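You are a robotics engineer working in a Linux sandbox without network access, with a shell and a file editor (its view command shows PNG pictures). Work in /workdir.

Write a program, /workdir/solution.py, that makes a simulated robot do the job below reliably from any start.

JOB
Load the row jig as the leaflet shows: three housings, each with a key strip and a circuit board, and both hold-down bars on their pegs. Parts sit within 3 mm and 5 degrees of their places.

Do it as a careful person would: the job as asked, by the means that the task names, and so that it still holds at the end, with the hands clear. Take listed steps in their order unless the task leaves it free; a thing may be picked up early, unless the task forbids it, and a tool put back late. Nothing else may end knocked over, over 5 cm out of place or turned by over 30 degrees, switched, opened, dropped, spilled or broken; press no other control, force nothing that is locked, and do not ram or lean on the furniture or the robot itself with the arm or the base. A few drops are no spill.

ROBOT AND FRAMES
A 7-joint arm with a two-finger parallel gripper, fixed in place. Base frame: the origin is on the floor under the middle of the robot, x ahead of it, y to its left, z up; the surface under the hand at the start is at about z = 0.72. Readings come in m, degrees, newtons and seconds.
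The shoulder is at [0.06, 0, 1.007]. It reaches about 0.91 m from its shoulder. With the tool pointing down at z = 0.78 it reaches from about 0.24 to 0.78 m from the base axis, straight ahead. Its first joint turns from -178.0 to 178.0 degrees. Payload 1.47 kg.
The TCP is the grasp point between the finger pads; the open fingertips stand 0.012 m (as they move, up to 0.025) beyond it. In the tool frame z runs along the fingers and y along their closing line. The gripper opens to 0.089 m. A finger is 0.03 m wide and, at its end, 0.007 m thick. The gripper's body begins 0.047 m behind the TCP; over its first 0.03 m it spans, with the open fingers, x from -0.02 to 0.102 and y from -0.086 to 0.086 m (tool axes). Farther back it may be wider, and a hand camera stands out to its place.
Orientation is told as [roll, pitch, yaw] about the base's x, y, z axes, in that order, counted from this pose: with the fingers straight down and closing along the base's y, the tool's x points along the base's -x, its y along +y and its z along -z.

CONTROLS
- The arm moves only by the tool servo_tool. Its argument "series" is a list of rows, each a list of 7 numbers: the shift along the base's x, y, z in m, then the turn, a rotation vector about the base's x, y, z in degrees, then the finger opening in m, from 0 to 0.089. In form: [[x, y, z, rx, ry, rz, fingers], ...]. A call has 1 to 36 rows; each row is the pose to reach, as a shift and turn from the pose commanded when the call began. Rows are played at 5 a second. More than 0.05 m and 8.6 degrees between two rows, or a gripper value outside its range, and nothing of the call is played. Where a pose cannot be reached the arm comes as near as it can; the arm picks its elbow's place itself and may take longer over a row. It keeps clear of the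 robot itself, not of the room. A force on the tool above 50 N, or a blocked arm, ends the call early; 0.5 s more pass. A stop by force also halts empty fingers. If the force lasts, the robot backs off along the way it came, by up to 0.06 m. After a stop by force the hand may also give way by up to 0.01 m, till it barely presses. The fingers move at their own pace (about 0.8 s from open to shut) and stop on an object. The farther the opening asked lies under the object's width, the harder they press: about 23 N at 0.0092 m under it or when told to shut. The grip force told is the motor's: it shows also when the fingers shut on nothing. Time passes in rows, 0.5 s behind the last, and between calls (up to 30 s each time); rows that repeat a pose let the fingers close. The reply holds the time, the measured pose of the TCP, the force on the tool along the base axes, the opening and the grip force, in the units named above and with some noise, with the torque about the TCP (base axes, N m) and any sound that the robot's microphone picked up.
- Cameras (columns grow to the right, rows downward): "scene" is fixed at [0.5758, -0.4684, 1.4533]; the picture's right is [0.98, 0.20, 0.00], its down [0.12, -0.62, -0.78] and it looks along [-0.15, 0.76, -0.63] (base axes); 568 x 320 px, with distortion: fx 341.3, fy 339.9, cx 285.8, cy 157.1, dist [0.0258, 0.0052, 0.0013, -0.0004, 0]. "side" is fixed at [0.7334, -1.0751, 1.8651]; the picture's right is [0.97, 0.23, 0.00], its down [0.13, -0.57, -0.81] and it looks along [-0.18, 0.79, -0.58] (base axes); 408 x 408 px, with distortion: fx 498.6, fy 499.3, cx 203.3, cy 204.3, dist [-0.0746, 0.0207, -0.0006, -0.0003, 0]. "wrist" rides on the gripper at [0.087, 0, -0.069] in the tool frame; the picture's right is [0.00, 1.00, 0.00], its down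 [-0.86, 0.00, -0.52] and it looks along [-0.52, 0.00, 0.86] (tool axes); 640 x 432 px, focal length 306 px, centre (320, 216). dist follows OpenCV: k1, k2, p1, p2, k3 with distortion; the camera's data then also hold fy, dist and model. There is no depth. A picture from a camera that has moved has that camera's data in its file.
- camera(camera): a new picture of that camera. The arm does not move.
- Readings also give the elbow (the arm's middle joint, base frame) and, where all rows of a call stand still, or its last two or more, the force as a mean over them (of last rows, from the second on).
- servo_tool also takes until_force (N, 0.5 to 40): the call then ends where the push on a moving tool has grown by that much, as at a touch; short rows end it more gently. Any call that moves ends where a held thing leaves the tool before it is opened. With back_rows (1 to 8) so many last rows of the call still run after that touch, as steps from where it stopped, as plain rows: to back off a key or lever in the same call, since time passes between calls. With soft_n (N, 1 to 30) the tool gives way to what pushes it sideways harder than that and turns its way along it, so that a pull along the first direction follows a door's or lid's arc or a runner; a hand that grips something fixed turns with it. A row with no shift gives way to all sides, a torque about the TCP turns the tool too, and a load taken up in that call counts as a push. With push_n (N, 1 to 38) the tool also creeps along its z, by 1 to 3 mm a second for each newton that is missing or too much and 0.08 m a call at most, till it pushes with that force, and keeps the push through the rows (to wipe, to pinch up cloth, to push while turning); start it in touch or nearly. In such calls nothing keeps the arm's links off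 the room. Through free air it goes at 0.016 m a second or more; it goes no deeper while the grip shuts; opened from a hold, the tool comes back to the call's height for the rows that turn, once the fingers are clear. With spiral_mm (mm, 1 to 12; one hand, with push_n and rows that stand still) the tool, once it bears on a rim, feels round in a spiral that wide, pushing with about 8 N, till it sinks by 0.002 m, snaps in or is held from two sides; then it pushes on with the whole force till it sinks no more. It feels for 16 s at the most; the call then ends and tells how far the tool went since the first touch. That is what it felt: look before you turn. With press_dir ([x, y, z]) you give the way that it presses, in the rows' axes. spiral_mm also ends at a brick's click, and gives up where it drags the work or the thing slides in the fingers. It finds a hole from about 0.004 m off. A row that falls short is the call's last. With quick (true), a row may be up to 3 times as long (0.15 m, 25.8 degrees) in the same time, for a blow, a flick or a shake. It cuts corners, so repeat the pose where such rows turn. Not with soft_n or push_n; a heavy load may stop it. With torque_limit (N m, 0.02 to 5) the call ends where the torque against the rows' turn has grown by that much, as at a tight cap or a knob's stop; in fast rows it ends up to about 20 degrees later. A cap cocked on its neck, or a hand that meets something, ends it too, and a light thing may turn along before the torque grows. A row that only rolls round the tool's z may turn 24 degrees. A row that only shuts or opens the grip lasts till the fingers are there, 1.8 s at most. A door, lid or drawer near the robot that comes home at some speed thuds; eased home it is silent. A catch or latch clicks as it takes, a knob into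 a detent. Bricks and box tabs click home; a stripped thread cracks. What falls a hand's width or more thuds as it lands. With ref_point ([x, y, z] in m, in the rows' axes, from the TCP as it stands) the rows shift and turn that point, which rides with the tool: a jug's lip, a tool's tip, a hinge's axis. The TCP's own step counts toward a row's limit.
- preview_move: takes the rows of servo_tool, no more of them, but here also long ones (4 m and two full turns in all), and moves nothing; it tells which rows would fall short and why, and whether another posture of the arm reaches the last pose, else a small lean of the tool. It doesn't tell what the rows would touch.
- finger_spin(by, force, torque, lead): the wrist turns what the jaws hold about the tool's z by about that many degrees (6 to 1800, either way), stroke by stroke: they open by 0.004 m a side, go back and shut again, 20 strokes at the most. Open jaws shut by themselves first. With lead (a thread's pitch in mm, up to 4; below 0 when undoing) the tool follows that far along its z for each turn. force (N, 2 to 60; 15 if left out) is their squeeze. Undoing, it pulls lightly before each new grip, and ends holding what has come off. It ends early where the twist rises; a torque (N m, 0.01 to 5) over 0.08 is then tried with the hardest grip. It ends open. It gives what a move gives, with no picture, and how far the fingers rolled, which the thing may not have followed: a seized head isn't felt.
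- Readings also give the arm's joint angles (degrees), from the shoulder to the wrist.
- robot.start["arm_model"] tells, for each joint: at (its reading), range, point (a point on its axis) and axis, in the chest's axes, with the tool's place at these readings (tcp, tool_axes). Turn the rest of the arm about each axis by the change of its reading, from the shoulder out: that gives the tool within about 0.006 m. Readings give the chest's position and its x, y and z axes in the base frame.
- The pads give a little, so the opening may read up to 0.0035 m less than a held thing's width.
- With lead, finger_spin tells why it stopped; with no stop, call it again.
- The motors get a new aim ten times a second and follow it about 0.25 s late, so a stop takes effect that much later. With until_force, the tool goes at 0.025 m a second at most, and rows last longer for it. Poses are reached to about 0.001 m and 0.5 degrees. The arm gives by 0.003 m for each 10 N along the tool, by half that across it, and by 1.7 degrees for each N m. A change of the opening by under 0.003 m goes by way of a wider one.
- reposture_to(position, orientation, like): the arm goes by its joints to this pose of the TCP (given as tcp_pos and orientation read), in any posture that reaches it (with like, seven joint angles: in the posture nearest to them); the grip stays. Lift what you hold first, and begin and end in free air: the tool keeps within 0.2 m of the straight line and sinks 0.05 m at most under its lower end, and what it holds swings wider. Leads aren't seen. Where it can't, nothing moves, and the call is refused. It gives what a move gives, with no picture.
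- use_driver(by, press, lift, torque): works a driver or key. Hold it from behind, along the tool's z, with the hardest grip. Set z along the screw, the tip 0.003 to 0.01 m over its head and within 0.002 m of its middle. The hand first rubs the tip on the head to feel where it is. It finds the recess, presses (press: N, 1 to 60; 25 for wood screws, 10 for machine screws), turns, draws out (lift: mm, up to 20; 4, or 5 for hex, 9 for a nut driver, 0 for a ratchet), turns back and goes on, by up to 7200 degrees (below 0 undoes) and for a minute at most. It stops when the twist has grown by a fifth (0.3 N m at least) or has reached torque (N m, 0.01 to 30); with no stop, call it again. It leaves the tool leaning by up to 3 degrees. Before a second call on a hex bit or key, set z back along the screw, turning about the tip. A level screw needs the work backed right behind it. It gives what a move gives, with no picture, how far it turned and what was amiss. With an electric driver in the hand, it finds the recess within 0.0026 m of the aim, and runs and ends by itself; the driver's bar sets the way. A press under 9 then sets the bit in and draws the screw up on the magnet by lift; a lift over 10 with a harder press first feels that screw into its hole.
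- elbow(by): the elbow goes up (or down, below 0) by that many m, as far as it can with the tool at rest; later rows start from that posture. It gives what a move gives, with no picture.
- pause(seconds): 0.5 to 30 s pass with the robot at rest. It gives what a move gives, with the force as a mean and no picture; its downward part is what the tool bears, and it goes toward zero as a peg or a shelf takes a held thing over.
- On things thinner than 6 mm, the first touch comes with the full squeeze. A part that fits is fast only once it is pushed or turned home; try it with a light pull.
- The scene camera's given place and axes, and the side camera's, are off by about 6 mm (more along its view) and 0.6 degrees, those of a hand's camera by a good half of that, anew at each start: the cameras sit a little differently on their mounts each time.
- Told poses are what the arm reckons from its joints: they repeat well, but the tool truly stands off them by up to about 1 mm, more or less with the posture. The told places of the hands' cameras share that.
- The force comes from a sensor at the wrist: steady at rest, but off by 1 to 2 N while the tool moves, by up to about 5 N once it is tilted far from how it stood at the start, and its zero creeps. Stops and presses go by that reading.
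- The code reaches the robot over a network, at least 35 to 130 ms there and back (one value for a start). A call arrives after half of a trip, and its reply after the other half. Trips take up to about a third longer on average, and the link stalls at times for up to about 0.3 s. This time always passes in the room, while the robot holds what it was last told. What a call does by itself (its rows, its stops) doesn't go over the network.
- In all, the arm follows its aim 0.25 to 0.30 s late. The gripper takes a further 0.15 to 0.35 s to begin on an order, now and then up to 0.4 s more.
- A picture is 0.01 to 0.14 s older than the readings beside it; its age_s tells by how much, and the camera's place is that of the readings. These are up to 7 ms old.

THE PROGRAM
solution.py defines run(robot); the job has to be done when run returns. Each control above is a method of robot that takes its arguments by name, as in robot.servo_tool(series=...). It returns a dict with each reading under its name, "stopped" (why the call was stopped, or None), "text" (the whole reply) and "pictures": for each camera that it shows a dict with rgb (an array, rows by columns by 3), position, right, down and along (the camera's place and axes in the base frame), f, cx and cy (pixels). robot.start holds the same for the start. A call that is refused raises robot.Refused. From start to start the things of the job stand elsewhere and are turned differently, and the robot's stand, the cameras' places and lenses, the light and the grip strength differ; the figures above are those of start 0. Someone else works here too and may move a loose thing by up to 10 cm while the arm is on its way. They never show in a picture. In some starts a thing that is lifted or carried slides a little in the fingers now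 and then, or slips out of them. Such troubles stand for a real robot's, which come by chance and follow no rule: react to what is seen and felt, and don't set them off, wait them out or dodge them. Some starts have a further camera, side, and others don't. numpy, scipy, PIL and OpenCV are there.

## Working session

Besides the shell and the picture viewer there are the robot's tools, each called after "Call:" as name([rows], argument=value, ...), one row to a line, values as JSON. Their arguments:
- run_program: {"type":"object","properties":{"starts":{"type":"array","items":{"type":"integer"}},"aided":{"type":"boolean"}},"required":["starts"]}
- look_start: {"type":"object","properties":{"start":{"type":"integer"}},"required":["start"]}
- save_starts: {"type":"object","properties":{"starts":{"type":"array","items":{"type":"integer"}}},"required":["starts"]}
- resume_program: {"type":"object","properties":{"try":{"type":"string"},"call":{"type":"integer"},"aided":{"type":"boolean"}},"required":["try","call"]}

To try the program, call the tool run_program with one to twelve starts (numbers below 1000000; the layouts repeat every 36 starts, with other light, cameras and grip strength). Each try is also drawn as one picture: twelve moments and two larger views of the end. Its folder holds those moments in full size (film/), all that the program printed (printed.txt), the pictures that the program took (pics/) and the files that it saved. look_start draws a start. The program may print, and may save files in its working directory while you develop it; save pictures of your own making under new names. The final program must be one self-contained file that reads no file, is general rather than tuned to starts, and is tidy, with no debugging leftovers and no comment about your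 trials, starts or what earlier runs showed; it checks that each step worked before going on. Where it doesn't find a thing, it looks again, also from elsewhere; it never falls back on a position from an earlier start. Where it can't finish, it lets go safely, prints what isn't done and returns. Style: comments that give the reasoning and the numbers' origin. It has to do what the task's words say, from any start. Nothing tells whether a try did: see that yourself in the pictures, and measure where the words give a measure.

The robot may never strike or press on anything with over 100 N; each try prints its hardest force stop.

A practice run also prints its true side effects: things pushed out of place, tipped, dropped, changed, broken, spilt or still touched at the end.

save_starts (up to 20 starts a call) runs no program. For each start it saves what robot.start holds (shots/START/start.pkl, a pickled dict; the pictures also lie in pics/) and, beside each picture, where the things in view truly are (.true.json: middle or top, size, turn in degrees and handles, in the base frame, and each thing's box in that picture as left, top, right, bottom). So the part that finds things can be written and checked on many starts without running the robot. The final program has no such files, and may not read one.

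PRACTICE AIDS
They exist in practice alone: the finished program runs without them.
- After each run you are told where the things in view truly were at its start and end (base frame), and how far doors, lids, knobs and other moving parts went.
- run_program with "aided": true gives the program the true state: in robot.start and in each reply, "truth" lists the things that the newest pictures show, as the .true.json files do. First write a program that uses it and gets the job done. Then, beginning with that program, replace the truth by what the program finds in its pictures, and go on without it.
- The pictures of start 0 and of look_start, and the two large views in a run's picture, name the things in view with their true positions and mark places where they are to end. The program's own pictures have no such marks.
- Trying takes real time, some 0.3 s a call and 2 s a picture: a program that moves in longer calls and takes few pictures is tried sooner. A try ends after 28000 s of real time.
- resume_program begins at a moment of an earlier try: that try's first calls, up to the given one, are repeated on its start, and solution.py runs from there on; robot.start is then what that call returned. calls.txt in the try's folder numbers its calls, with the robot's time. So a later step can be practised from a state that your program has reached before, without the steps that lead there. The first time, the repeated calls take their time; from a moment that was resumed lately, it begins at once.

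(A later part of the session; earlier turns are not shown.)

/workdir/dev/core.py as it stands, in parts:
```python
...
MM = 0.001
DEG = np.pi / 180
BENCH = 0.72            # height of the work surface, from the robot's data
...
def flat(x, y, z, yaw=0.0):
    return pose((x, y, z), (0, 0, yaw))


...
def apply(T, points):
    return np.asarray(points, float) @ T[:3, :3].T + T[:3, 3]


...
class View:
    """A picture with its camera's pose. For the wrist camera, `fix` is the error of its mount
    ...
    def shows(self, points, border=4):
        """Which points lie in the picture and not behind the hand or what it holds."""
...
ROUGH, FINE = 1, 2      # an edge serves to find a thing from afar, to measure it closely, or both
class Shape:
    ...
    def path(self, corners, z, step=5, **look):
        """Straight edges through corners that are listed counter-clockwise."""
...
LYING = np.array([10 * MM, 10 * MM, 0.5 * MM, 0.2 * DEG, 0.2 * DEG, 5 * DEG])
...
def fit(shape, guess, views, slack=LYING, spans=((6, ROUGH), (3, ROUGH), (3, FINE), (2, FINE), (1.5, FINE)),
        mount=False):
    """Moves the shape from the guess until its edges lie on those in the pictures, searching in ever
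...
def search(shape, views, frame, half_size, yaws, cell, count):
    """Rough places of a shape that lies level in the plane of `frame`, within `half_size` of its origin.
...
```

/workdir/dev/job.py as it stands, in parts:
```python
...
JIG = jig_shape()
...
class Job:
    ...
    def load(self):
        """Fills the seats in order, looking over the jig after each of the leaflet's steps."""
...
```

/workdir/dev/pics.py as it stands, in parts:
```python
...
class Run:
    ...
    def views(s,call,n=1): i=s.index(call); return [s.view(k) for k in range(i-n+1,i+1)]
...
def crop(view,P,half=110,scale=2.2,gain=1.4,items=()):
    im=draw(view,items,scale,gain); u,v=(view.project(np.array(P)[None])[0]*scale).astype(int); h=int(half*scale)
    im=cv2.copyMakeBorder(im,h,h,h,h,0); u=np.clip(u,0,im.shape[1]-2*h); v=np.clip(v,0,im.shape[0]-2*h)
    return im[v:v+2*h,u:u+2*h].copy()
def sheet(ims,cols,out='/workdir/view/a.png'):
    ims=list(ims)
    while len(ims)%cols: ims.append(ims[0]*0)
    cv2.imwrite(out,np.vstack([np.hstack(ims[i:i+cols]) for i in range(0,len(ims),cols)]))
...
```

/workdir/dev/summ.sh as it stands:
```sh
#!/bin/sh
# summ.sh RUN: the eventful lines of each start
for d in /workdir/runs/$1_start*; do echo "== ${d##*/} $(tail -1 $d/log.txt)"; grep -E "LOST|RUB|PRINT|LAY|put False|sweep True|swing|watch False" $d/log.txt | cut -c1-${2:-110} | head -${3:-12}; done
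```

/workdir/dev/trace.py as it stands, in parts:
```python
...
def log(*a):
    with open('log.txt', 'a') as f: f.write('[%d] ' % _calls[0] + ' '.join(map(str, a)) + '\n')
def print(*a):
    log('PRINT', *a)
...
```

```bash
cd /workdir/dev; ./summ.sh 030 120 14; grep -h "DONE.*board" ../runs/030*/log.txt ../runs/029*/log.txt | awk '{printf "%s %s %s %s | ", $6,$7,$8,$11; if (NR%6==0) print ""}'
```

```text
== 030_start51 [683] end t 894.2 cpu 38
[30] PRINT front housing: it slipped out of the fingers
[153] PRINT front key strip: it slipped out of the fingers
[462]   put False 0.6 -0.3 7.6 -0.0 -0.2 0.4
[462]   LAY ASIDE
[561]   put False 0.6 1.1 7.8 -0.1 -0.2 0.1
[561]   LAY ASIDE
[638] PRINT right hold-down bar: it is not where it was
[683] PRINT The jig is loaded.
== 030_start53 [352] end t 484.2 cpu 22
[352] PRINT The jig is loaded.
== 030_start54 [355] end t 496.8 cpu 25
[292] PRINT left hold-down bar: it is not where it was
[355] PRINT The jig is loaded.
== 030_start55 [495] end t 641.8 cpu 24
[10]     swing J [27.8, -21.7, 43.4, 126.2, 6.6, 49.0, 22.7]
[347]     swing J [130.5, -15.7, -67.2, 108.1, -15.6, 80.5, -67.9]
[495] PRINT The jig is loaded.
== 030_start56 [586] end t 812.2 cpu 29
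[57]     swing J [14.9, -33.8, -51.0, 129.6, 14.9, 95.2, -117.1]
[205]   RUB -0.3 3.4 2.8 21.8 -0.3 -0.3
[267]   RUB -0.2 2.3 2.2 17.7 -0.5 0.5
[514] PRINT left hold-down bar: the fingers did not close on it
[586] PRINT The jig is loaded.
== 030_start57 [438] end t 560.5 cpu 23
[3]     swing J [150.3, -101.5, -30.2, 111.0, -76.5, 149.5, -174.3]
[438] PRINT The jig is loaded.
== 030_start58 [460] end t 616.6 cpu 27
[447]     swing J [27.5, -17.6, -58.5, 112.5, 3.9, 87.0, -118.6]
[460] PRINT The jig is loaded.
== 030_start59 [458] end t 630.5 cpu 24
[277] PRINT front circuit board: the fingers did not close on it
[458] PRINT The jig is loaded.
== 030_start60 [435] end t 574.3 cpu 22
[435] PRINT The jig is loaded.
== 030_start61 [484] end t 667.5 cpu 30
[215] PRINT front circuit board: it slipped out of the fingers
[231] PRINT front circuit board: it slipped out of the fingers
[484] PRINT The jig is loaded.
0.5 0.6 0.1 -0.2 | -0.1 -0.7 -0.2 -0.0 | 0.4 0.8 -0.2 -0.0 | 1.0 0.0 0.3 0.9 | 0.5 0.6 -0.3 -0.1 | 0.5 -0.2 -0.1 0.1 | 
-0.5 0.2 -0.2 0.0 | -1.1 -0.5 0.0 0.1 | -1.7 -0.7 0.1 0.0 | -0.3 -0.6 0.0 0.0 | 0.7 -0.4 -0.1 0.3 | 0.4 0.2 -0.1 0.0 | 
0.0 -0.5 0.0 -0.4 | -0.3 0.9 -0.2 0.3 | 0.2 0.9 -0.4 -0.7 | 0.5 0.5 0.4 -0.0 | 0.1 -0.8 0.2 0.1 | -0.6 0.5 0.2 0.0 | 
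0.3 -0.8 -0.2 -0.1 | 0.0 -0.2 -0.3 0.2 | -0.5 -0.3 0.3 -0.6 | -1.5 0.8 0.6 0.7 | -0.1 0.3 -0.3 0.9 | 0.6 -0.5 0.2 0.4 | 
-0.6 -0.6 -0.2 -0.1 | 0.1 -0.7 0.1 -0.1 | 0.2 -0.7 0.1 -0.0 | 0.4 -0.5 0.3 0.0 | 0.7 0.1 0.0 0.6 | -0.4 -0.5 -0.0 -0.3 | 
0.1 -0.4 -0.3 -0.1 | 0.1 -0.0 0.5 -0.2 | 0.0 -0.7 -0.0 0.7 | -0.1 -0.9 -0.1 -0.1 | 0.2 -1.1 0.0 -0.0 | 0.4 0.0 -0.3 -0.1 | 
-0.1 -0.1 -0.3 -0.0 | 0.3 1.0 -0.1 -0.4 | -0.1 0.1 0.1 0.1 | -0.0 -0.5 0.3 0.8 | 0.1 0.2 -0.3 -0.2 | -0.4 -0.8 0.4 0.0 | 
-0.6 -0.8 0.1 0.0 | -0.6 -1.1 -0.1 0.0 | -0.6 -1.0 -0.4 0.7 | -0.6 -0.3 0.0 0.5 | -0.8 -0.5 -0.4 0.6 | 
```

```bash
cd /workdir/runs; awk -F'[][]' '$2>=400 && $2<=470' 030_start51/log.txt | cut -c1-170 | tail -32; echo; awk -F'[][]' '$2>=503 && $2<=530' 030_start56/log.txt | cut -c1-170; echo; awk -F'[][]' '$2>=265 && $2<=290' 030_start59/log.txt | cut -c1-170; head -4 030_start57/log.txt | cut -c1-200; head -5 030_start55/log.txt | cut -c1-200
```

```text
[411]     watch True (0.3 90.0 40.0 0.2 0.3 0.2) slide -0.0 0.0 -0.1 0.0 -0.0 0.0 g 0.0591 J3,7 [-9.2, 87.2]
[411]   put True 0.1 0.7 13.8 0.2 0.3 -0.0
[414] FILL back circuit board t 556.6
[414]   recheck circuit board (0.2 89.3 26.2 0.0 0.0 0.2)
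[421]       fit 0.80 seen 3.00 (0.7 90.7 27.8 1.7 -1.6 0.1) d 0.5 1.4 1.6 1.7 -1.6 -0.1
[421]   inspect ho87.6:0.69/1.4 
[421]   grip (0.7 90.7 27.8 1.7 -1.6 0.1) (49.5, -4, 1, 1.5707963267948966, 7) 49.5 -4.0 25.7 0.0 -0.0 -90.0 short 0.0 stretch 0.681
[423]       fit 0.72 seen 0.91 (0.9 91.1 27.7 1.8 -1.6 -0.0) d 0.3 0.3 -0.1 0.0 0.0 -0.2
[428]     watch True (1.6 91.9 49.8 2.4 -2.4 0.0) slide -0.1 0.4 1.4 0.3 -0.6 0.2 g 0.0069 J3,7 [-0.5, -0.5]
[430]     watch True (0.2 89.4 38.8 -0.1 -0.3 0.3) slide -0.0 -0.0 0.0 -0.0 -0.1 0.2 g 0.0069 J3,7 [-1.2, -4.1]
[437]     watch True (0.5 90.2 34.6 -0.1 -0.2 -0.3) slide 0.0 -0.0 0.0 0.1 -0.1 -0.0 g 0.0069 J3,7 [-1.1, -3.9]
[440]     watch True (0.3 89.7 33.8 0.1 0.2 0.2) slide 0.0 -0.0 0.0 0.0 -0.0 0.0 g 0.0069 J3,7 [-0.7, -4.9]
[441]     STOP stopped in row 3: the force on the tool changed by as much as was aske F [-0.1, -0.4, -0.7] g 0.0069 J [42.3, 26.8, -0.7, 115.4, 2.2, 38.1, -4.9]
[442]     watch True (0.3 89.8 32.1 0.1 0.6 0.4) slide -0.1 -0.2 0.4 -0.1 0.4 0.2 g 0.0069 J3,7 [-0.7, -4.9]
[445]     watch True (0.5 89.7 34.8 -0.2 0.4 -0.4) slide 0.1 0.1 0.1 -0.1 0.1 -0.0 g 0.0069 J3,7 [-1.0, -3.8]
[446]     STOP stopped in row 5: the force on the tool changed by as much as was aske F [0.2, -0.5, 0.4] g 0.0069 J [43.3, 26.9, -1.4, 115.9, 1.0, 37.1, -2.9]
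[447]     watch True (0.7 90.7 28.1 0.2 -0.8 -0.8) slide 0.0 0.4 -0.3 -0.1 -0.4 -0.4 g 0.0069 J3,7 [-1.4, -2.9]
[454]     watch True (0.2 89.2 34.3 0.1 -0.3 -0.0) slide -0.0 -0.2 -0.1 0.1 -0.1 0.2 g 0.0069 J3,7 [-0.9, -4.0]
[455]     STOP stopped in row 3: the force on the tool changed by as much as was aske F [0.3, -0.5, -0.6] g 0.0069 J [42.2, 26.3, -0.6, 116.2, 2.0, 37.4, -4.5]
[456]     watch True (0.1 89.2 32.0 0.4 0.1 0.1) slide 0.0 -0.1 0.0 -0.0 -0.0 0.1 g 0.0069 J3,7 [-0.6, -4.5]
[457]     STOP stopped in row 4: the force on the tool changed by as much as was aske F [0.2, -0.8, -0.7] g 0.0069 J [42.1, 26.9, -0.5, 116.0, 2.1, 37.2, -4.6]
[458]     watch True (0.1 90.1 28.1 0.3 -1.1 -0.2) slide 0.1 0.5 -0.6 0.1 -1.2 -0.2 g 0.0069 J3,7 [-0.5, -4.6]
[462]     watch True (0.6 88.6 33.8 -0.0 -0.2 0.7) slide 0.0 -0.4 -0.0 0.1 0.0 0.4 g 0.0069 J3,7 [0.2, -6.1]
[462]   put False 0.6 -0.3 7.6 -0.0 -0.2 0.4
[462]   LAY ASIDE
[464]     STOP stopped in row 10: the force on the tool changed by as much as was ask F [0.3, -0.3, 0.7] g 0.0069 J [18.2, 31.6, -6.1, 109.2, 6.5, 42.2, -32.9]
[467] FILL back circuit board t 616.8
[467]   recheck circuit board (258.4 25.5 20.7 -1.4 0.2 -3.5)

[508]   inspect ho-88.8:0.79/1.4 ho0.9:0.76/1.6 ho88.6:0.86/1.3 bo-87.9:0.91/2.8 bo3.0:0.86/3.0 bo90.9:0.90/2.5 
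[508] FILL left hold-down bar t 694.8
[508]   grip (397.0 7.9 -1.1 1.2 0.0 82.4) (0, 0, 11.5, 0, 18) 0.0 0.0 36.5 0.0 -0.0 180.0 short 0.0 stretch 0.703
[510]       fit 0.90 seen 0.74 (396.4 7.7 -1.0 1.2 0.1 82.4) d -0.2 0.5 0.1 -0.0 0.1 -0.0
[514] PRINT left hold-down bar: the fingers did not close on it
[514] FILL left hold-down bar t 706.4
[514]   recheck hold-down bar (396.4 7.7 -1.0 1.2 0.1 82.4)
[516]     elbow J3 -43.6 -> -34.8 None
[519]     elbow J3 -62.0 -> -50.0 None
[522]     elbow J3 -47.1 -> -39.4 None
[524]       fit 0.01 seen 2.77 (394.9 20.0 -0.6 -1.1 -3.6 84.4) d 12.0 3.2 0.3 -2.2 -3.7 2.1
[524]   scan hold-down bar cpu 3.3 ['(480.7 35.2 0.4 0.3 -0.4 97.1)', '(425.0 -58.7 0.1 0.2 0.1 82.0)']
[524]   inspect  
[524]   grip (425.0 -58.7 0.1 0.2 0.1 82.0) (0, 0, 11.5, 0, 18) 0.0 0.0 36.5 0.0 -0.0 180.0 short 0.0 stretch 0.662
[525]     elbow J3 -50.7 -> -50.7 None
[527]       fit 0.93 seen 0.73 (424.9 -58.3 0.1 0.2 0.1 82.0) d 0.4 0.1 -0.0 -0.0 0.0 -0.0

[271]       fit 0.74 seen 3.00 (-0.0 -85.3 30.0 -1.6 -1.8 0.3) d -0.2 0.6 3.8 -1.6 -1.8 0.2
[271]   inspect ho-87.1:0.67/1.4 
[271]   grip (-0.0 -85.3 30.0 -1.6 -1.8 0.3) (49.5, -4, 1, 1.5707963267948966, 7) 49.5 -4.0 25.7 0.0 -0.0 -90.0 short 0.0 stretch 0.435
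[273]       fit 0.77 seen 0.97 (0.6 -85.1 29.8 -1.6 -1.8 0.1) d 0.6 0.2 -0.2 0.0 0.0 -0.3
[277] PRINT front circuit board: the fingers did not close on it
[277] FILL front circuit board t 391.9
[277]   recheck circuit board (0.6 -85.1 29.8 -1.6 -1.8 0.1)
[284]       fit 0.76 seen 3.00 (-2.5 -85.0 26.8 -1.1 -0.1 0.7) d -3.2 0.2 -2.9 0.5 1.6 0.7
[284]   inspect ho-87.1:0.68/1.4 
[284] DONE front circuit board -1.5 0.8 0.6 -1.1 -0.1 0.7
[284] FILL middle circuit board t 401.2
[284]   grip (258.3 -47.1 16.3 -0.0 -1.0 -1.3) (0, 0, -7, 0, 59) 0.0 0.0 14.0 0.0 -0.0 180.0 short 0.0 stretch 0.584
[286]       fit 0.72 seen 1.00 (259.0 -47.1 16.5 -0.0 -1.0 -1.7) d 0.7 0.0 0.2 0.0 0.0 -0.4
[1]     elbow J3 -62.3 -> -39.6 None
[3]     swing J [150.3, -101.5, -30.2, 111.0, -76.5, 149.5, -174.3]
[14]     elbow J3 51.8 -> 51.8 None
[16] jig True 389.4 360.5 719.2 -0.1 0.0 -45.0 fix 0.1 5.1 2.0 -0.0 0.2 -0.1 [1.1  1.12 1.21] cpu 0.8
[9]     elbow J3 59.0 -> 59.0 None
[10]     swing J [27.8, -21.7, 43.4, 126.2, 6.6, 49.0, 22.7]
[14] jig True 318.6 361.1 719.9 -0.0 -0.1 -44.9 fix -1.3 1.7 -2.5 0.0 -0.3 0.6 [1.08 1.05 1.11] cpu 0.8
[14] sweep False
[26]   scan housing cpu 4.8 ['(-333.0 -118.9 0.4 0.0 0.1 1.8)', '(-336.8 129.3 0.3 0.5 -0.0 0.1)', '(-306.4 11.2 0.7 -0.0 0.2 -2.7)']
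```

```bash
cd /workdir/dev; awk -F'[][]' '$2>=467 && $2<=630' ../runs/030_start51/log.txt | grep -v elbow | cut -c1-130 | grep -v "watch" | head -40; python3 pics.py 030_start51:417:0,90 030_start51:421:0,90 030_start51:447:0,90 030_start51:458:0,90 030_start59:271:0,-86 030_start59:284:0,-86
```

```text
[467] FILL back circuit board t 616.8
[467]   recheck circuit board (258.4 25.5 20.7 -1.4 0.2 -3.5)
[474]       fit 0.83 seen 3.00 (257.6 24.8 17.6 0.2 -0.1 -3.9) d -0.7 -0.7 -3.2 1.6 -0.2 -0.4
[474]   inspect  
[474]   grip (257.6 24.8 17.6 0.2 -0.1 -3.9) (0, 0, -7, 0, 59) 0.0 0.0 14.0 0.0 -0.0 180.0 short 0.0 stretch 0.682
[476]       fit 0.87 seen 1.00 (258.0 24.7 17.6 0.2 -0.0 -3.8) d 0.3 -0.1 -0.0 -0.0 0.0 0.1
[514]   put True 0.9 0.2 10.9 -0.4 0.1 0.0
[517] FILL back circuit board t 677.8
[517]   recheck circuit board (0.1 89.0 26.2 0.0 0.0 0.2)
[524]       fit 0.83 seen 3.00 (0.9 88.7 28.1 1.8 -1.7 -0.2) d 0.9 -0.3 1.9 1.8 -1.7 -0.4
[524]   inspect ho87.0:0.67/1.4 
[524]   grip (0.9 88.7 28.1 1.8 -1.7 -0.2) (49.5, -4, 1, 1.5707963267948966, 7) 49.5 -4.0 25.7 0.0 -0.0 -90.0 short 0.0 stretch 0.
[526]       fit 0.85 seen 0.97 (0.8 89.0 27.8 1.8 -1.8 -0.2) d -0.1 0.4 -0.3 -0.0 -0.0 0.0
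[536]     STOP stopped in row 3: the force on the tool changed by as much as was aske F [0.5, -0.6, -0.1] g 0.0069 J [45.2, 26.2, 
[538]     STOP stopped in row 4: the force on the tool changed by as much as was aske F [0.2, -0.6, 0.2] g 0.0069 J [45.1, 26.5, -
[543]     STOP stopped in row 5: the force on the tool changed by as much as was aske F [0.2, -0.5, 0.3] g 0.0069 J [44.4, 26.5, -
[556]     STOP stopped in row 5: the force on the tool changed by as much as was aske F [0.1, -0.5, 0.2] g 0.0073 J [43.5, 26.6, -
[561]   put False 0.6 1.1 7.8 -0.1 -0.2 0.1
[561]   LAY ASIDE
[563]     STOP stopped in row 10: the force on the tool changed by as much as was ask F [0.1, -0.3, -0.2] g 0.0069 J [19.4, 31.9, 
[566] FILL back circuit board t 734.5
[566]   recheck circuit board (259.5 25.8 21.0 -1.6 0.4 -3.6)
[573]       fit 0.80 seen 3.00 (258.8 25.2 17.4 0.0 0.0 -3.8) d -0.6 -0.5 -3.6 1.7 -0.4 -0.3
[573]   inspect  
[573]   grip (258.8 25.2 17.4 0.0 0.0 -3.8) (0, 0, -7, 0, 59) 0.0 0.0 14.0 0.0 -0.0 180.0 short 0.0 stretch 0.685
[575]       fit 0.84 seen 1.00 (258.8 25.1 17.3 0.0 0.0 -3.8) d 0.0 -0.1 -0.0 0.0 0.0 0.0
[595]   put True 0.5 1.1 11.9 0.1 -0.0 -0.1
[598] FILL back circuit board t 774.0
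[598]   recheck circuit board (0.1 88.2 26.2 0.0 0.0 0.0)
[605]       fit 0.79 seen 3.00 (0.6 88.9 26.0 0.2 0.0 -0.1) d 0.5 0.7 -0.2 0.2 0.0 -0.1
[605]   inspect ho86.9:0.69/1.4 
[605] DONE back circuit board 0.4 0.8 -0.2 0.2 0.0 -0.0
[611]   inspect ho-87.9:0.73/1.4 ho0.8:0.72/1.7 ho87.2:0.69/1.3 bo-85.8:0.78/2.8 bo1.4:0.81/3.0 bo89.4:0.87/2.5 
[611] FILL left hold-down bar t 787.7
[611]   grip (378.2 37.3 -1.1 1.2 0.0 91.0) (0, 0, 11.5, 0, 18) 0.0 0.0 36.5 0.0 -0.0 180.0 short 0.0 stretch 0.805
[613]       fit 0.91 seen 0.74 (378.1 35.3 -1.0 1.2 0.1 90.9) d -2.1 0.1 0.1 0.0 0.0 -0.1
[627]   put True 1.0 0.5 -0.4 0.3 0.1 -0.0
[630] FILL left hold-down bar t 817.4
[630]   recheck hold-down bar (-93.5 -0.8 31.2 0.0 0.0 90.0)
```

View /workdir/view/a.png

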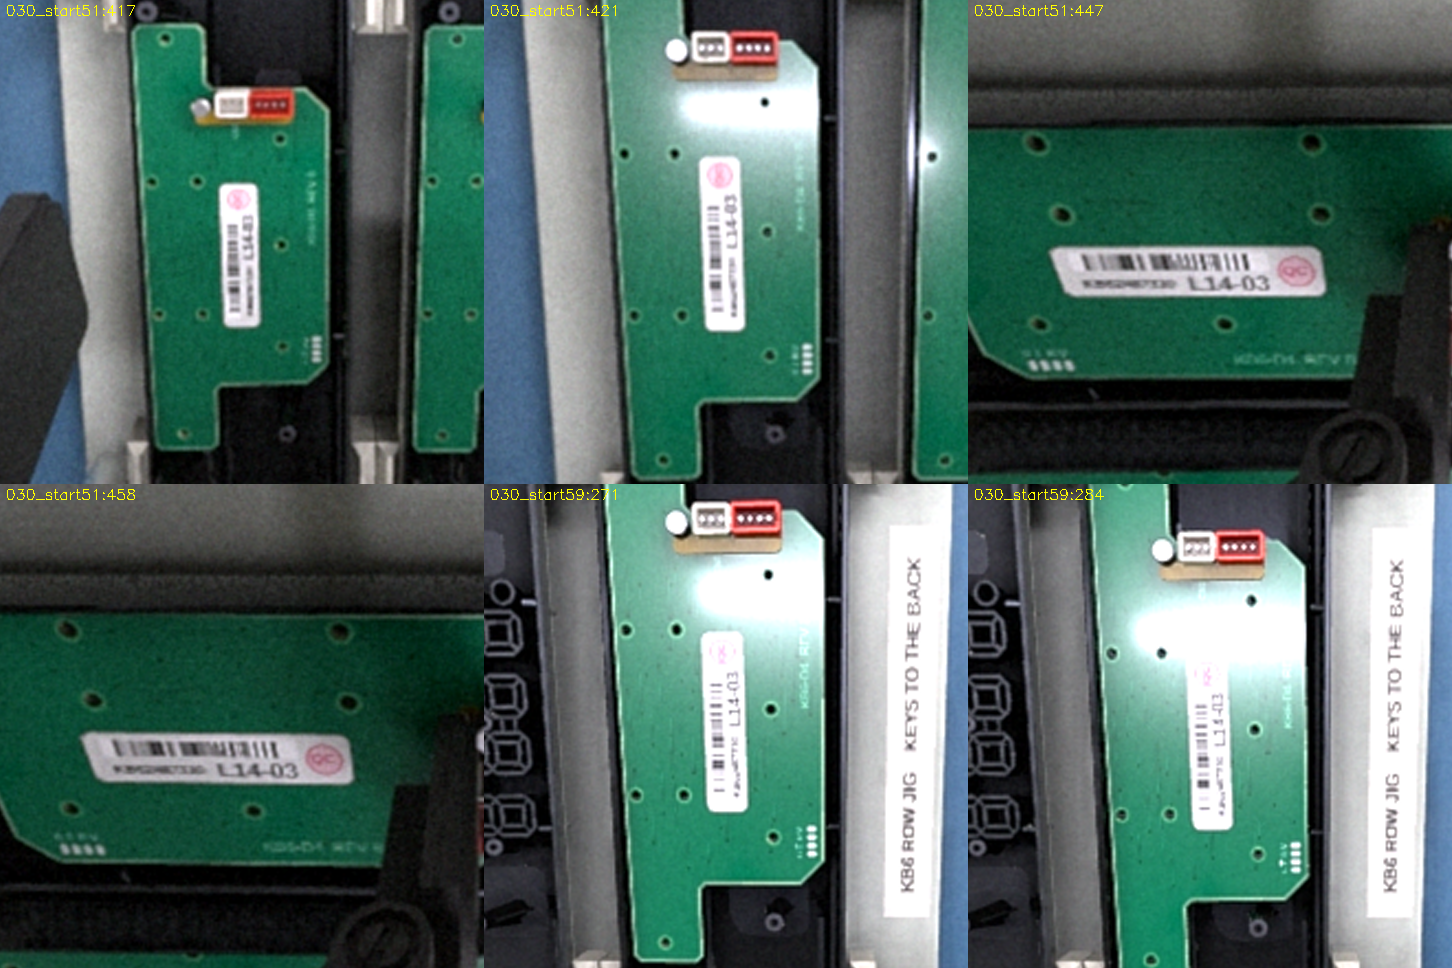

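```bash
cd /workdir/dev; cat > t12.py <<'E'
import glob,re
rows=[]
for f in sorted(glob.glob('/workdir/runs/02[789]*/log.txt')+glob.glob('/workdir/runs/03*/log.txt')):
    L=open(f).read().split('\n'); seat=''
    for i,l in enumerate(L):
        if 'FILL' in l: seat=l
        if 'put True' in l and 'board' in seat:
            p=[float(x) for x in l.split()[3:]]
            rc=next((k for k in range(i,min(i+6,len(L))) if 'recheck' in L[k]),None)
            if rc is None: continue
            ft=next(k for k in range(rc,len(L)) if ' fit ' in L[k])
            d=[float(x) for x in L[ft].split(' d ')[1].split()]
            rows.append((d[2]>0.9,f.split('/')[3],seat.split()[2],p[0],p[1],p[2],p[5],'->',d))
for r in rows:
    if r[0]: print(*r[1:])
import numpy as np
ok=np.array([[r[3],r[4],*r[8][:2]] for r in rows if not r[0]]); print(len(ok),len(rows),ok.mean(0),ok.std(0),ok.min(0),ok.max(0))
print(sorted([(r[3],r[4]) for r in rows if not r[0]])[-14:])
E
python3 t12.py; python3 - <<'E'
import sys; sys.path.insert(0,'/workdir/dev')
from pics import *
r=Run('030_start51'); ims=[]
st=[s for s in r.t['states'] if s['what']=='fill' and s['seat']=='back key strip'][0]
H=[p[1] for p in st['parts'] if p[2]=='back housing'][0]
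for c in r.calls:
    if st['call']<c<st['call']+60:
        v=r.views(c)[0]; P=apply(H,np.array([70,25,15])*MM)
        if v.shows(P[None])[0] and np.linalg.norm(v.camera[:3,3]-P)<0.25: ims.append(crop(v,P,half=45,scale=5,gain=2.5))
print(len(ims)); sheet(ims[::max(1,len(ims)//6)][:6],3)
E
```

```text
028_start29 back 0.4 -0.3 12.9 0.3 -> [1.0, -0.9, 1.6, 1.7, -1.6, 0.3]
029_start46 middle 0.6 -0.2 14.1 -0.0 -> [1.1, -0.4, 1.6, 1.7, -1.8, -0.9]
029_start48 back -0.6 -0.9 14.2 -0.2 -> [-3.9, -1.3, 2.2, -3.9, -0.2, -0.9]
029_start49 middle 0.2 0.1 8.9 -0.1 -> [-0.3, 0.4, 3.0, -1.6, -1.5, -0.0]
030_start51 back 0.1 0.7 13.8 -0.0 -> [0.5, 1.4, 1.6, 1.7, -1.6, -0.1]
030_start51 back 0.9 0.2 10.9 0.0 -> [0.9, -0.3, 1.9, 1.8, -1.7, -0.4]
030_start55 front -0.3 -0.1 10.4 -0.5 -> [-0.0, -0.3, 1.9, -3.7, 0.0, -0.4]
030_start55 back -0.3 -0.5 11.8 0.1 -> [-0.4, -0.7, 2.0, -3.5, -0.0, -0.5]
030_start58 middle 0.4 -0.1 14.2 -0.3 -> [1.2, 1.1, 1.6, 1.4, -1.9, -0.1]
030_start59 front 0.1 0.4 13.6 -0.3 -> [-0.2, 0.6, 3.8, -1.6, -1.8, 0.2]
030_start61 front 0.4 0.2 9.5 -0.3 -> [0.3, 1.1, 2.2, -3.9, 0.1, -0.6]
65 76 [ 0.04307692  0.02       -0.12615385 -0.23846154] [0.48894525 0.45546257 0.60771373 0.58275006] [-1.  -0.9 -1.6 -1.1] [1.1 1.5 1.2 1. ]
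[(0.4, 0.5), (0.5, -0.6), (0.5, -0.4), (0.5, 0.1), (0.5, 1.1), (0.6, -0.3), (0.6, -0.1), (0.7, 0.5), (0.8, 0.2), (0.8, 0.6), (0.8, 0.9), (0.9, -0.2), (1.0, 0.5), (1.1, 0.0)]
8
```

View /workdir/view/a.png

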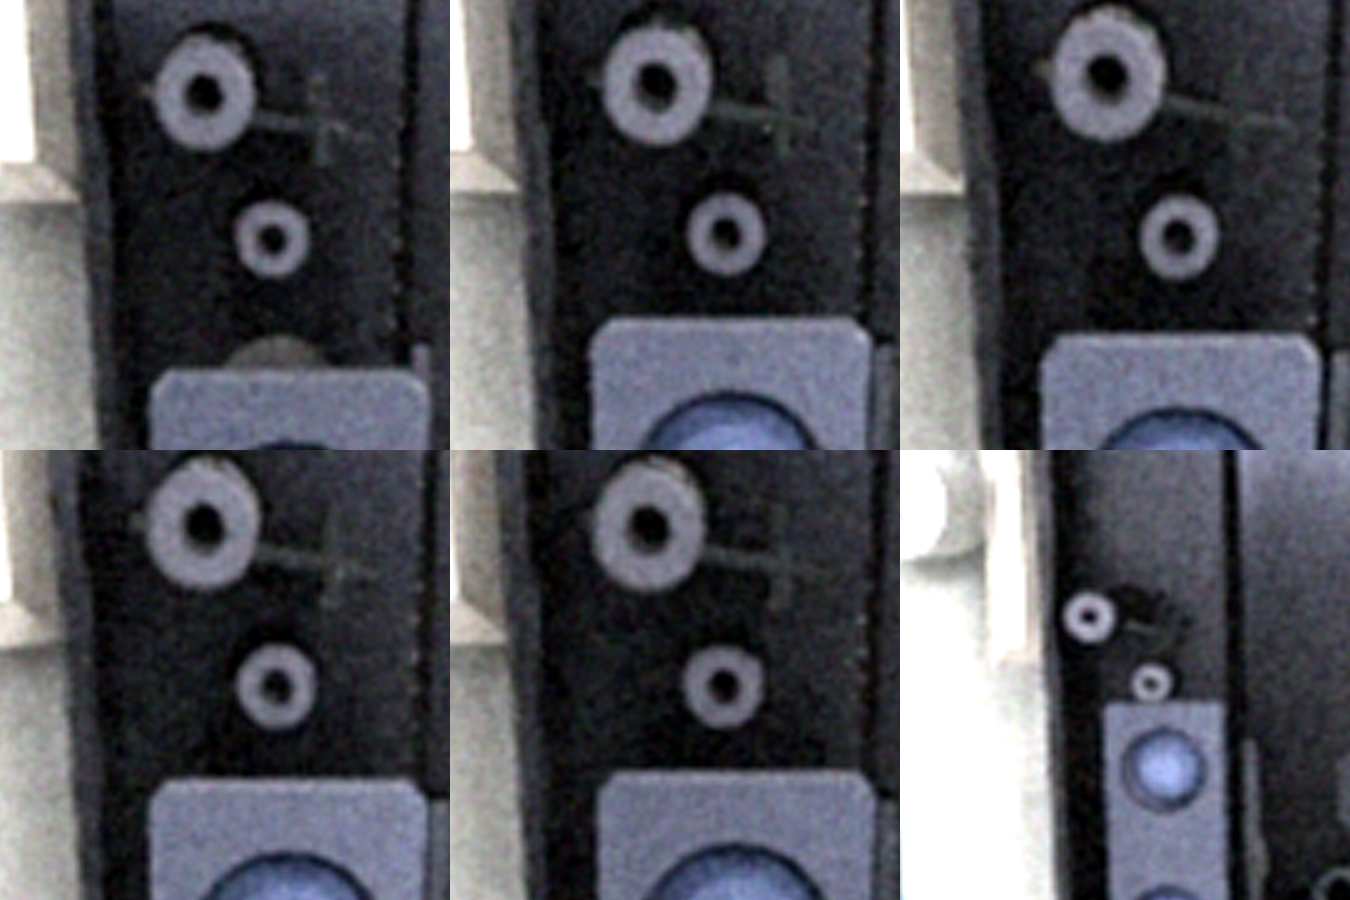

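```bash
cd /workdir/dev; cat > t13.py <<'E'
from pics import *
import os,time
ds=sorted(glob.glob('/workdir/runs/0[23][0789]_*'))
for d in ds:
    if not os.path.exists(d+'/trace.pkl'): continue
    J=pickle.load(open(d+'/trace.pkl','rb'))['end']['jig']; out=[]
    for cam in ('scene','side'):
        if not os.path.exists(f'{d}/pics/000_{cam}.png'): continue
        v=View(geo.load(f'{d}/pics/000_{cam}'))
        for s,T in search(JIG,[v],flat(0.2,0,BENCH),(0.6,0.8),np.arange(0,90,3)*DEG,6*MM,2):
            f=fit(JIG,T,[v],LYING,((4,ROUGH),(3,ROUGH),(2,ROUGH),(1.5,ROUGH)))
            e=np.linalg.norm((T-J)[:2,3])
            out.append('%s %.2f/%.2f %s'%(cam[:2],s,f.score,'OK' if e<.05 else '(%.2f %.2f)'%tuple(T[:2,3])))
    print(d[-11:],' | '.join(out))
E
python3 t13.py
```

```text
/027_start3 sc 0.71/0.99 OK | sc 0.44/0.47 (0.19 0.56) | si 0.59/0.88 OK | si 0.45/0.52 (0.54 0.21)
/027_start5 sc 0.58/0.86 OK | sc 0.42/0.56 (0.56 0.13) | si 0.58/0.87 OK | si 0.38/0.52 (0.54 0.13)
/027_start6 sc 0.65/0.90 OK | sc 0.49/0.68 (0.44 -0.40) | si 0.68/0.92 OK | si 0.48/0.38 (0.44 -0.41)
/027_start8 sc 0.67/0.87 OK | sc 0.43/0.58 (0.52 0.14) | si 0.70/0.92 OK | si 0.40/0.43 (0.59 0.08)
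/028_start0 sc 0.64/0.96 OK | sc 0.36/0.45 (0.58 0.23) | si 0.67/0.97 OK | si 0.43/0.52 (0.58 0.21)
/028_start2 sc 0.71/0.98 OK | sc 0.41/0.45 (0.60 0.23) | si 0.69/0.99 OK | si 0.40/0.46 (0.60 0.23)
028_start29 sc 0.68/0.94 OK | sc 0.43/0.53 (0.51 0.31) | si 0.65/1.00 OK | si 0.37/0.55 (0.51 0.31)
/028_start9 sc 0.66/0.95 OK | sc 0.44/0.50 (0.59 0.23) | si 0.60/0.86 OK | si 0.42/0.61 (0.59 0.23)
029_start46 sc 0.69/0.98 OK | sc 0.43/0.52 (0.52 0.23) | si 0.67/0.97 OK | si 0.38/0.43 (0.55 0.25)
029_start48 sc 0.68/1.00 OK | sc 0.46/0.50 (0.56 0.12) | si 0.68/1.00 OK | si 0.47/0.52 (0.54 0.13)
029_start49 sc 0.67/0.98 OK | sc 0.38/0.49 (0.48 0.20) | si 0.61/0.87 OK | si 0.41/0.63 (0.49 0.17)
029_start50 sc 0.64/0.85 OK | sc 0.43/0.49 (0.44 -0.11) | si 0.69/0.99 OK | si 0.43/0.45 (0.43 -0.11)
029_start51 sc 0.68/1.00 OK | sc 0.38/0.49 (0.47 0.20) | si 0.72/0.97 OK | si 0.43/0.56 (0.48 0.19)
029_start52 sc 0.66/0.95 OK | sc 0.40/0.60 (0.48 0.19) | si 0.67/0.99 OK | si 0.41/0.59 (0.48 0.17)
030_start51 sc 0.68/1.00 OK | sc 0.38/0.49 (0.47 0.20) | si 0.72/0.97 OK | si 0.43/0.56 (0.48 0.19)
030_start53 sc 0.61/0.83 OK | sc 0.40/0.48 (0.61 0.10) | si 0.59/0.97 OK | si 0.43/0.61 (0.62 0.10)
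030_start54 sc 0.68/0.94 OK | sc 0.42/0.46 (0.55 0.17) | si 0.69/0.96 OK | si 0.40/0.50 (0.52 0.22)
030_start55 sc 0.68/0.94 OK | sc 0.41/0.59 (0.48 0.19) | si 0.67/0.97 OK | si 0.42/0.58 (0.48 0.20)
030_start56 sc 0.68/0.93 OK | sc 0.41/0.57 (0.44 -0.31) | si 0.70/0.94 OK | si 0.42/0.40 (0.48 -0.32)
030_start57 sc 0.60/0.94 OK | sc 0.39/0.58 (0.55 0.20) | si 0.54/0.79 OK | si 0.40/0.59 (0.55 0.21)
030_start58 sc 0.69/0.97 OK | sc 0.42/0.58 (0.41 -0.25) | si 0.68/0.97 OK | si 0.41/0.57 (0.42 -0.26)
030_start59 sc 0.66/0.99 OK | sc 0.40/0.40 (0.55 0.15) | si 0.67/0.95 OK | si 0.39/0.60 (0.48 0.19)
030_start60 sc 0.67/0.96 OK | sc 0.43/0.61 (0.61 0.20) | si 0.62/0.98 OK | si 0.40/0.48 (0.63 0.20)
030_start61 sc 0.62/0.90 OK | sc 0.42/0.49 (0.52 0.15) | si 0.70/0.97 OK | si 0.40/0.56 (0.52 0.15)
```

```bash
cd /workdir; python3 - <<'E'
import pickle,numpy as np
for s in range(36):
    d=pickle.load(open(f'shots/{s}/start.pkl','rb'))
    print(s,d['tcp_pos'],d['orientation'],d['joint angles'],d['elbow'])
print(d['arm_model'])
E
head -8 runs/030_start57/calls.txt; ls runs/030_start57/film
```

```text
0 [0.144, 0.3913, 1.0228] [-0.1, 0.0, 0.0] [77.6, -14.9, 0.2, 123.2, 0.1, 71.8, -102.2] [0.0539, -0.024, 1.304]
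1 [0.3121, 0.2454, 1.0071] [0.0, 0.0, -0.1] [44.1, -24.3, 0.2, 133.9, 0.1, 70.4, -135.8] [0.0079, -0.0499, 1.2962]
2 [0.1893, 0.3105, 0.9764] [0.0, 0.0, 0.0] [68.5, -26.5, -0.9, 140.6, -0.5, 65.9, -112.2] [0.0299, -0.078, 1.2932]
3 [0.4064, 0.3462, 1.0825] [0.0, 0.0, 0.0] [43.4, 2.3, 1.6, 95.3, -0.1, 82.4, -134.9] [0.1062, 0.0449, 1.298]
4 [0.4497, 0.0818, 0.9769] [0.0, 0.0, 0.0] [89.7, -39.8, -63.9, 127.5, -36.4, 75.8, -137.6] [0.106, -0.1699, 1.247]
5 [0.4566, 0.0752, 1.0659] [0.1, 0.0, -0.1] [91.7, -39.4, -58.7, 113.7, -32.8, 89.5, -139.6] [0.11, -0.163, 1.2512]
6 [0.4354, -0.3087, 1.0423] [0.0, 0.0, 0.0] [-37.1, 1.3, -2.3, 103.0, 0.1, 75.8, 140.5] [0.1058, -0.0369, 1.299]
7 [0.4559, 0.0795, 0.9997] [0.0, 0.0, 0.0] [92.9, -42.5, -63.7, 123.3, -37.8, 81.2, -136.4] [0.1161, -0.1781, 1.2389]
8 [0.3914, 0.0135, 1.0745] [0.0, 0.0, 0.0] [56.1, -39.3, -37.5, 124.9, -22.7, 88.3, -153.8] [0.0008, -0.1451, 1.2601]
9 [0.2626, 0.2834, 0.9755] [0.0, 0.0, 0.0] [52.6, -24.0, 1.7, 138.8, 0.7, 65.1, -126.2] [0.0159, -0.0561, 1.296]
10 [0.1526, 0.4988, 1.0244] [0.1, 0.0, -0.1] [79.5, 5.5, 0.0, 100.9, 0.0, 73.5, -100.4] [0.0751, 0.0789, 1.2939]
11 [0.4173, -0.3327, 1.0767] [0.0, 0.0, 0.0] [-71.5, 2.2, 29.2, 96.6, -1.1, 81.5, 137.9] [0.102, -0.046, 1.2981]
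12 [0.4625, -0.0195, 0.9789] [0.0, 0.0, 0.0] [84.3, 61.6, -114.7, 123.9, 53.1, 92.3, 133.2] [0.132, 0.2411, 1.1661]
13 [0.4073, 0.2206, 1.0777] [0.0, -0.1, 0.1] [49.2, -13.7, -14.6, 112.6, -3.5, 80.6, -144.5] [0.057, -0.024, 1.304]
14 [0.4574, 0.2755, 0.9978] [-0.1, -0.1, 0.1] [29.1, 1.6, 5.8, 110.0, -0.2, 68.4, -145.1] [0.11, 0.0341, 1.2979]
15 [0.237, 0.3038, 1.048] [-0.1, -0.1, -0.1] [57.6, -24.8, 1.8, 127.6, 0.6, 77.3, -120.8] [0.018, -0.063, 1.2949]
16 [0.4171, 0.0564, 1.0221] [0.1, 0.0, -0.1] [82.4, -47.1, -53.4, 127.5, -36.0, 86.0, -137.1] [0.0762, -0.197, 1.23]
17 [0.3716, 0.124, 1.026] [0.0, 0.0, 0.0] [67.9, -36.2, -35.8, 132.7, -20.6, 78.8, -138.1] [0.0359, -0.1399, 1.2689]
18 [0.1517, 0.384, 0.9787] [0.0, 0.0, 0.0] [77.2, -14.7, -0.6, 130.3, -0.2, 64.4, -103.2] [0.055, -0.0231, 1.304]
19 [0.1982, 0.4283, 1.017] [0.0, 0.0, 0.0] [69.5, -5.3, 2.6, 114.6, 0.3, 70.7, -108.1] [0.067, 0.024, 1.304]
20 [0.4627, 0.266, 0.9753] [-0.1, 0.2, 0.0] [25.7, 2.3, 7.9, 112.9, -0.3, 65.0, -146.3] [0.1139, 0.034, 1.2981]
21 [0.2546, 0.3688, 1.0018] [0.0, 0.0, 0.0] [62.4, -11.3, -0.2, 123.2, -0.1, 68.0, -117.8] [0.0569, -0.0051, 1.305]
22 [0.4584, -0.0651, 1.0781] [0.0, 0.0, 0.0] [-95.3, -43.9, 58.8, 111.1, 36.5, 94.3, 137.8] [0.1221, 0.178, 1.2371]
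23 [0.4342, 0.0387, 1.075] [-0.1, 0.0, 0.0] [82.0, -42.5, -52.4, 116.9, -32.4, 92.0, -143.0] [0.077, -0.1791, 1.2449]
24 [0.303, 0.3635, 1.0608] [-0.1, 0.0, 0.0] [55.4, -8.2, 0.8, 110.4, 0.1, 77.8, -123.8] [0.065, 0.0089, 1.3041]
25 [0.4543, -0.0937, 1.0644] [-0.3, 0.0, 0.1] [-98.6, -43.9, 59.6, 113.4, 36.6, 91.8, 133.8] [0.132, 0.1749, 1.236]
26 [0.4564, 0.0817, 1.0554] [0.3, -0.1, -0.2] [92.5, -40.0, -59.3, 115.4, -33.4, 87.9, -138.4] [0.1121, -0.1661, 1.2489]
27 [0.4616, -0.0374, 1.0002] [-0.1, 0.0, 0.1] [80.4, 62.1, -117.0, 121.1, 52.3, 95.7, 130.4] [0.1471, 0.2359, 1.165]
28 [0.4112, 0.2123, 1.0658] [0.0, 0.0, 0.0] [59.2, -14.8, -24.4, 114.6, -6.2, 79.0, -143.3] [0.064, -0.0361, 1.3018]
29 [0.0431, 0.3809, 0.9987] [0.0, 0.0, 0.0] [91.9, -18.1, 0.6, 130.1, 0.2, 68.0, -87.6] [0.061, -0.041, 1.302]
30 [0.3102, 0.3508, 1.0182] [0.0, 0.0, 0.0] [54.1, -9.0, 0.4, 118.2, 0.1, 70.8, -125.5] [0.0629, 0.0049, 1.3051]
31 [0.0902, 0.4438, 1.0295] [0.0, 0.0, 0.0] [85.9, -6.6, 0.3, 113.8, 0.0, 72.7, -93.9] [0.0609, 0.019, 1.3038]
32 [0.3999, 0.354, 1.0597] [0.0, 0.0, 0.0] [44.8, 2.2, 1.4, 99.2, -0.1, 78.6, -133.8] [0.1039, 0.0459, 1.2981]
33 [0.4468, 0.2926, 1.0082] [0.0, 0.0, 0.0] [32.2, 1.5, 5.0, 108.3, -0.1, 70.1, -142.8] [0.108, 0.0359, 1.2981]
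34 [0.2533, 0.3332, 1.0226] [0.0, -0.1, -0.1] [58.1, -18.0, 1.6, 126.0, 0.4, 71.9, -120.4] [0.0373, -0.0341, 1.302]
35 [0.3979, 0.2074, 1.0503] [0.0, 0.0, -0.1] [56.8, -17.5, -21.8, 119.7, -6.5, 76.7, -142.5] [0.0541, -0.045, 1.3011]
{'at': [56.84, -17.49, -21.82, 119.69, -6.54, 76.71, -142.51], 'range': [[-175.0, 175.0], [-116.0, 118.0], [-175.0, 175.0], [-3.0, 181.0], [-175.0, 175.0], [-95.0, 178.0], [-175.0, 175.0]], 'point': [[0.06, 0.0, 0.0], [0.06, 0.0, 0.0], [0.0118, -0.0737, 0.2795], [0.0536, -0.0455, 0.2941], [0.3377, 0.1609, 0.2902], [0.3377, 0.1609, 0.2902], [0.3979, 0.2072, 0.1932]], 'axis': [[0.0, 0.0, 1.0], [-0.8371, 0.547, 0.0], [-0.1644, -0.2516, 0.9538], [-0.5832, 0.8046, 0.1117], [0.7725, 0.5918, -0.2301], [-0.608, 0.7939, 0.0009], [-0.0007, 0.0006, -1.0]], 'slides': [False, False, False, False, False, False, False], 'tcp': [0.3978, 0.2073, 0.0434], 'tool_axes': [[-1.0, 0.0008, 0.0007], [0.0008, 1.0, 0.0006], [-0.0007, 0.0006, -1.0]]}
1 1.7 s elbow
2 4.7 s servo_tool
3 5.6 s servo_tool
4 9.9 s reposture_to
5 11.0 s pause
6 12.6 s servo_tool
7 12.6 s camera
8 16.6 s servo_tool
00_0s.png
01_23s.png
02_51s.png
03_89s.png
04_114s.png
05_147s.png
06_182s.png
07_227s.png
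08_286s.png
09_377s.png
10_467s.png
11_561s.png
```

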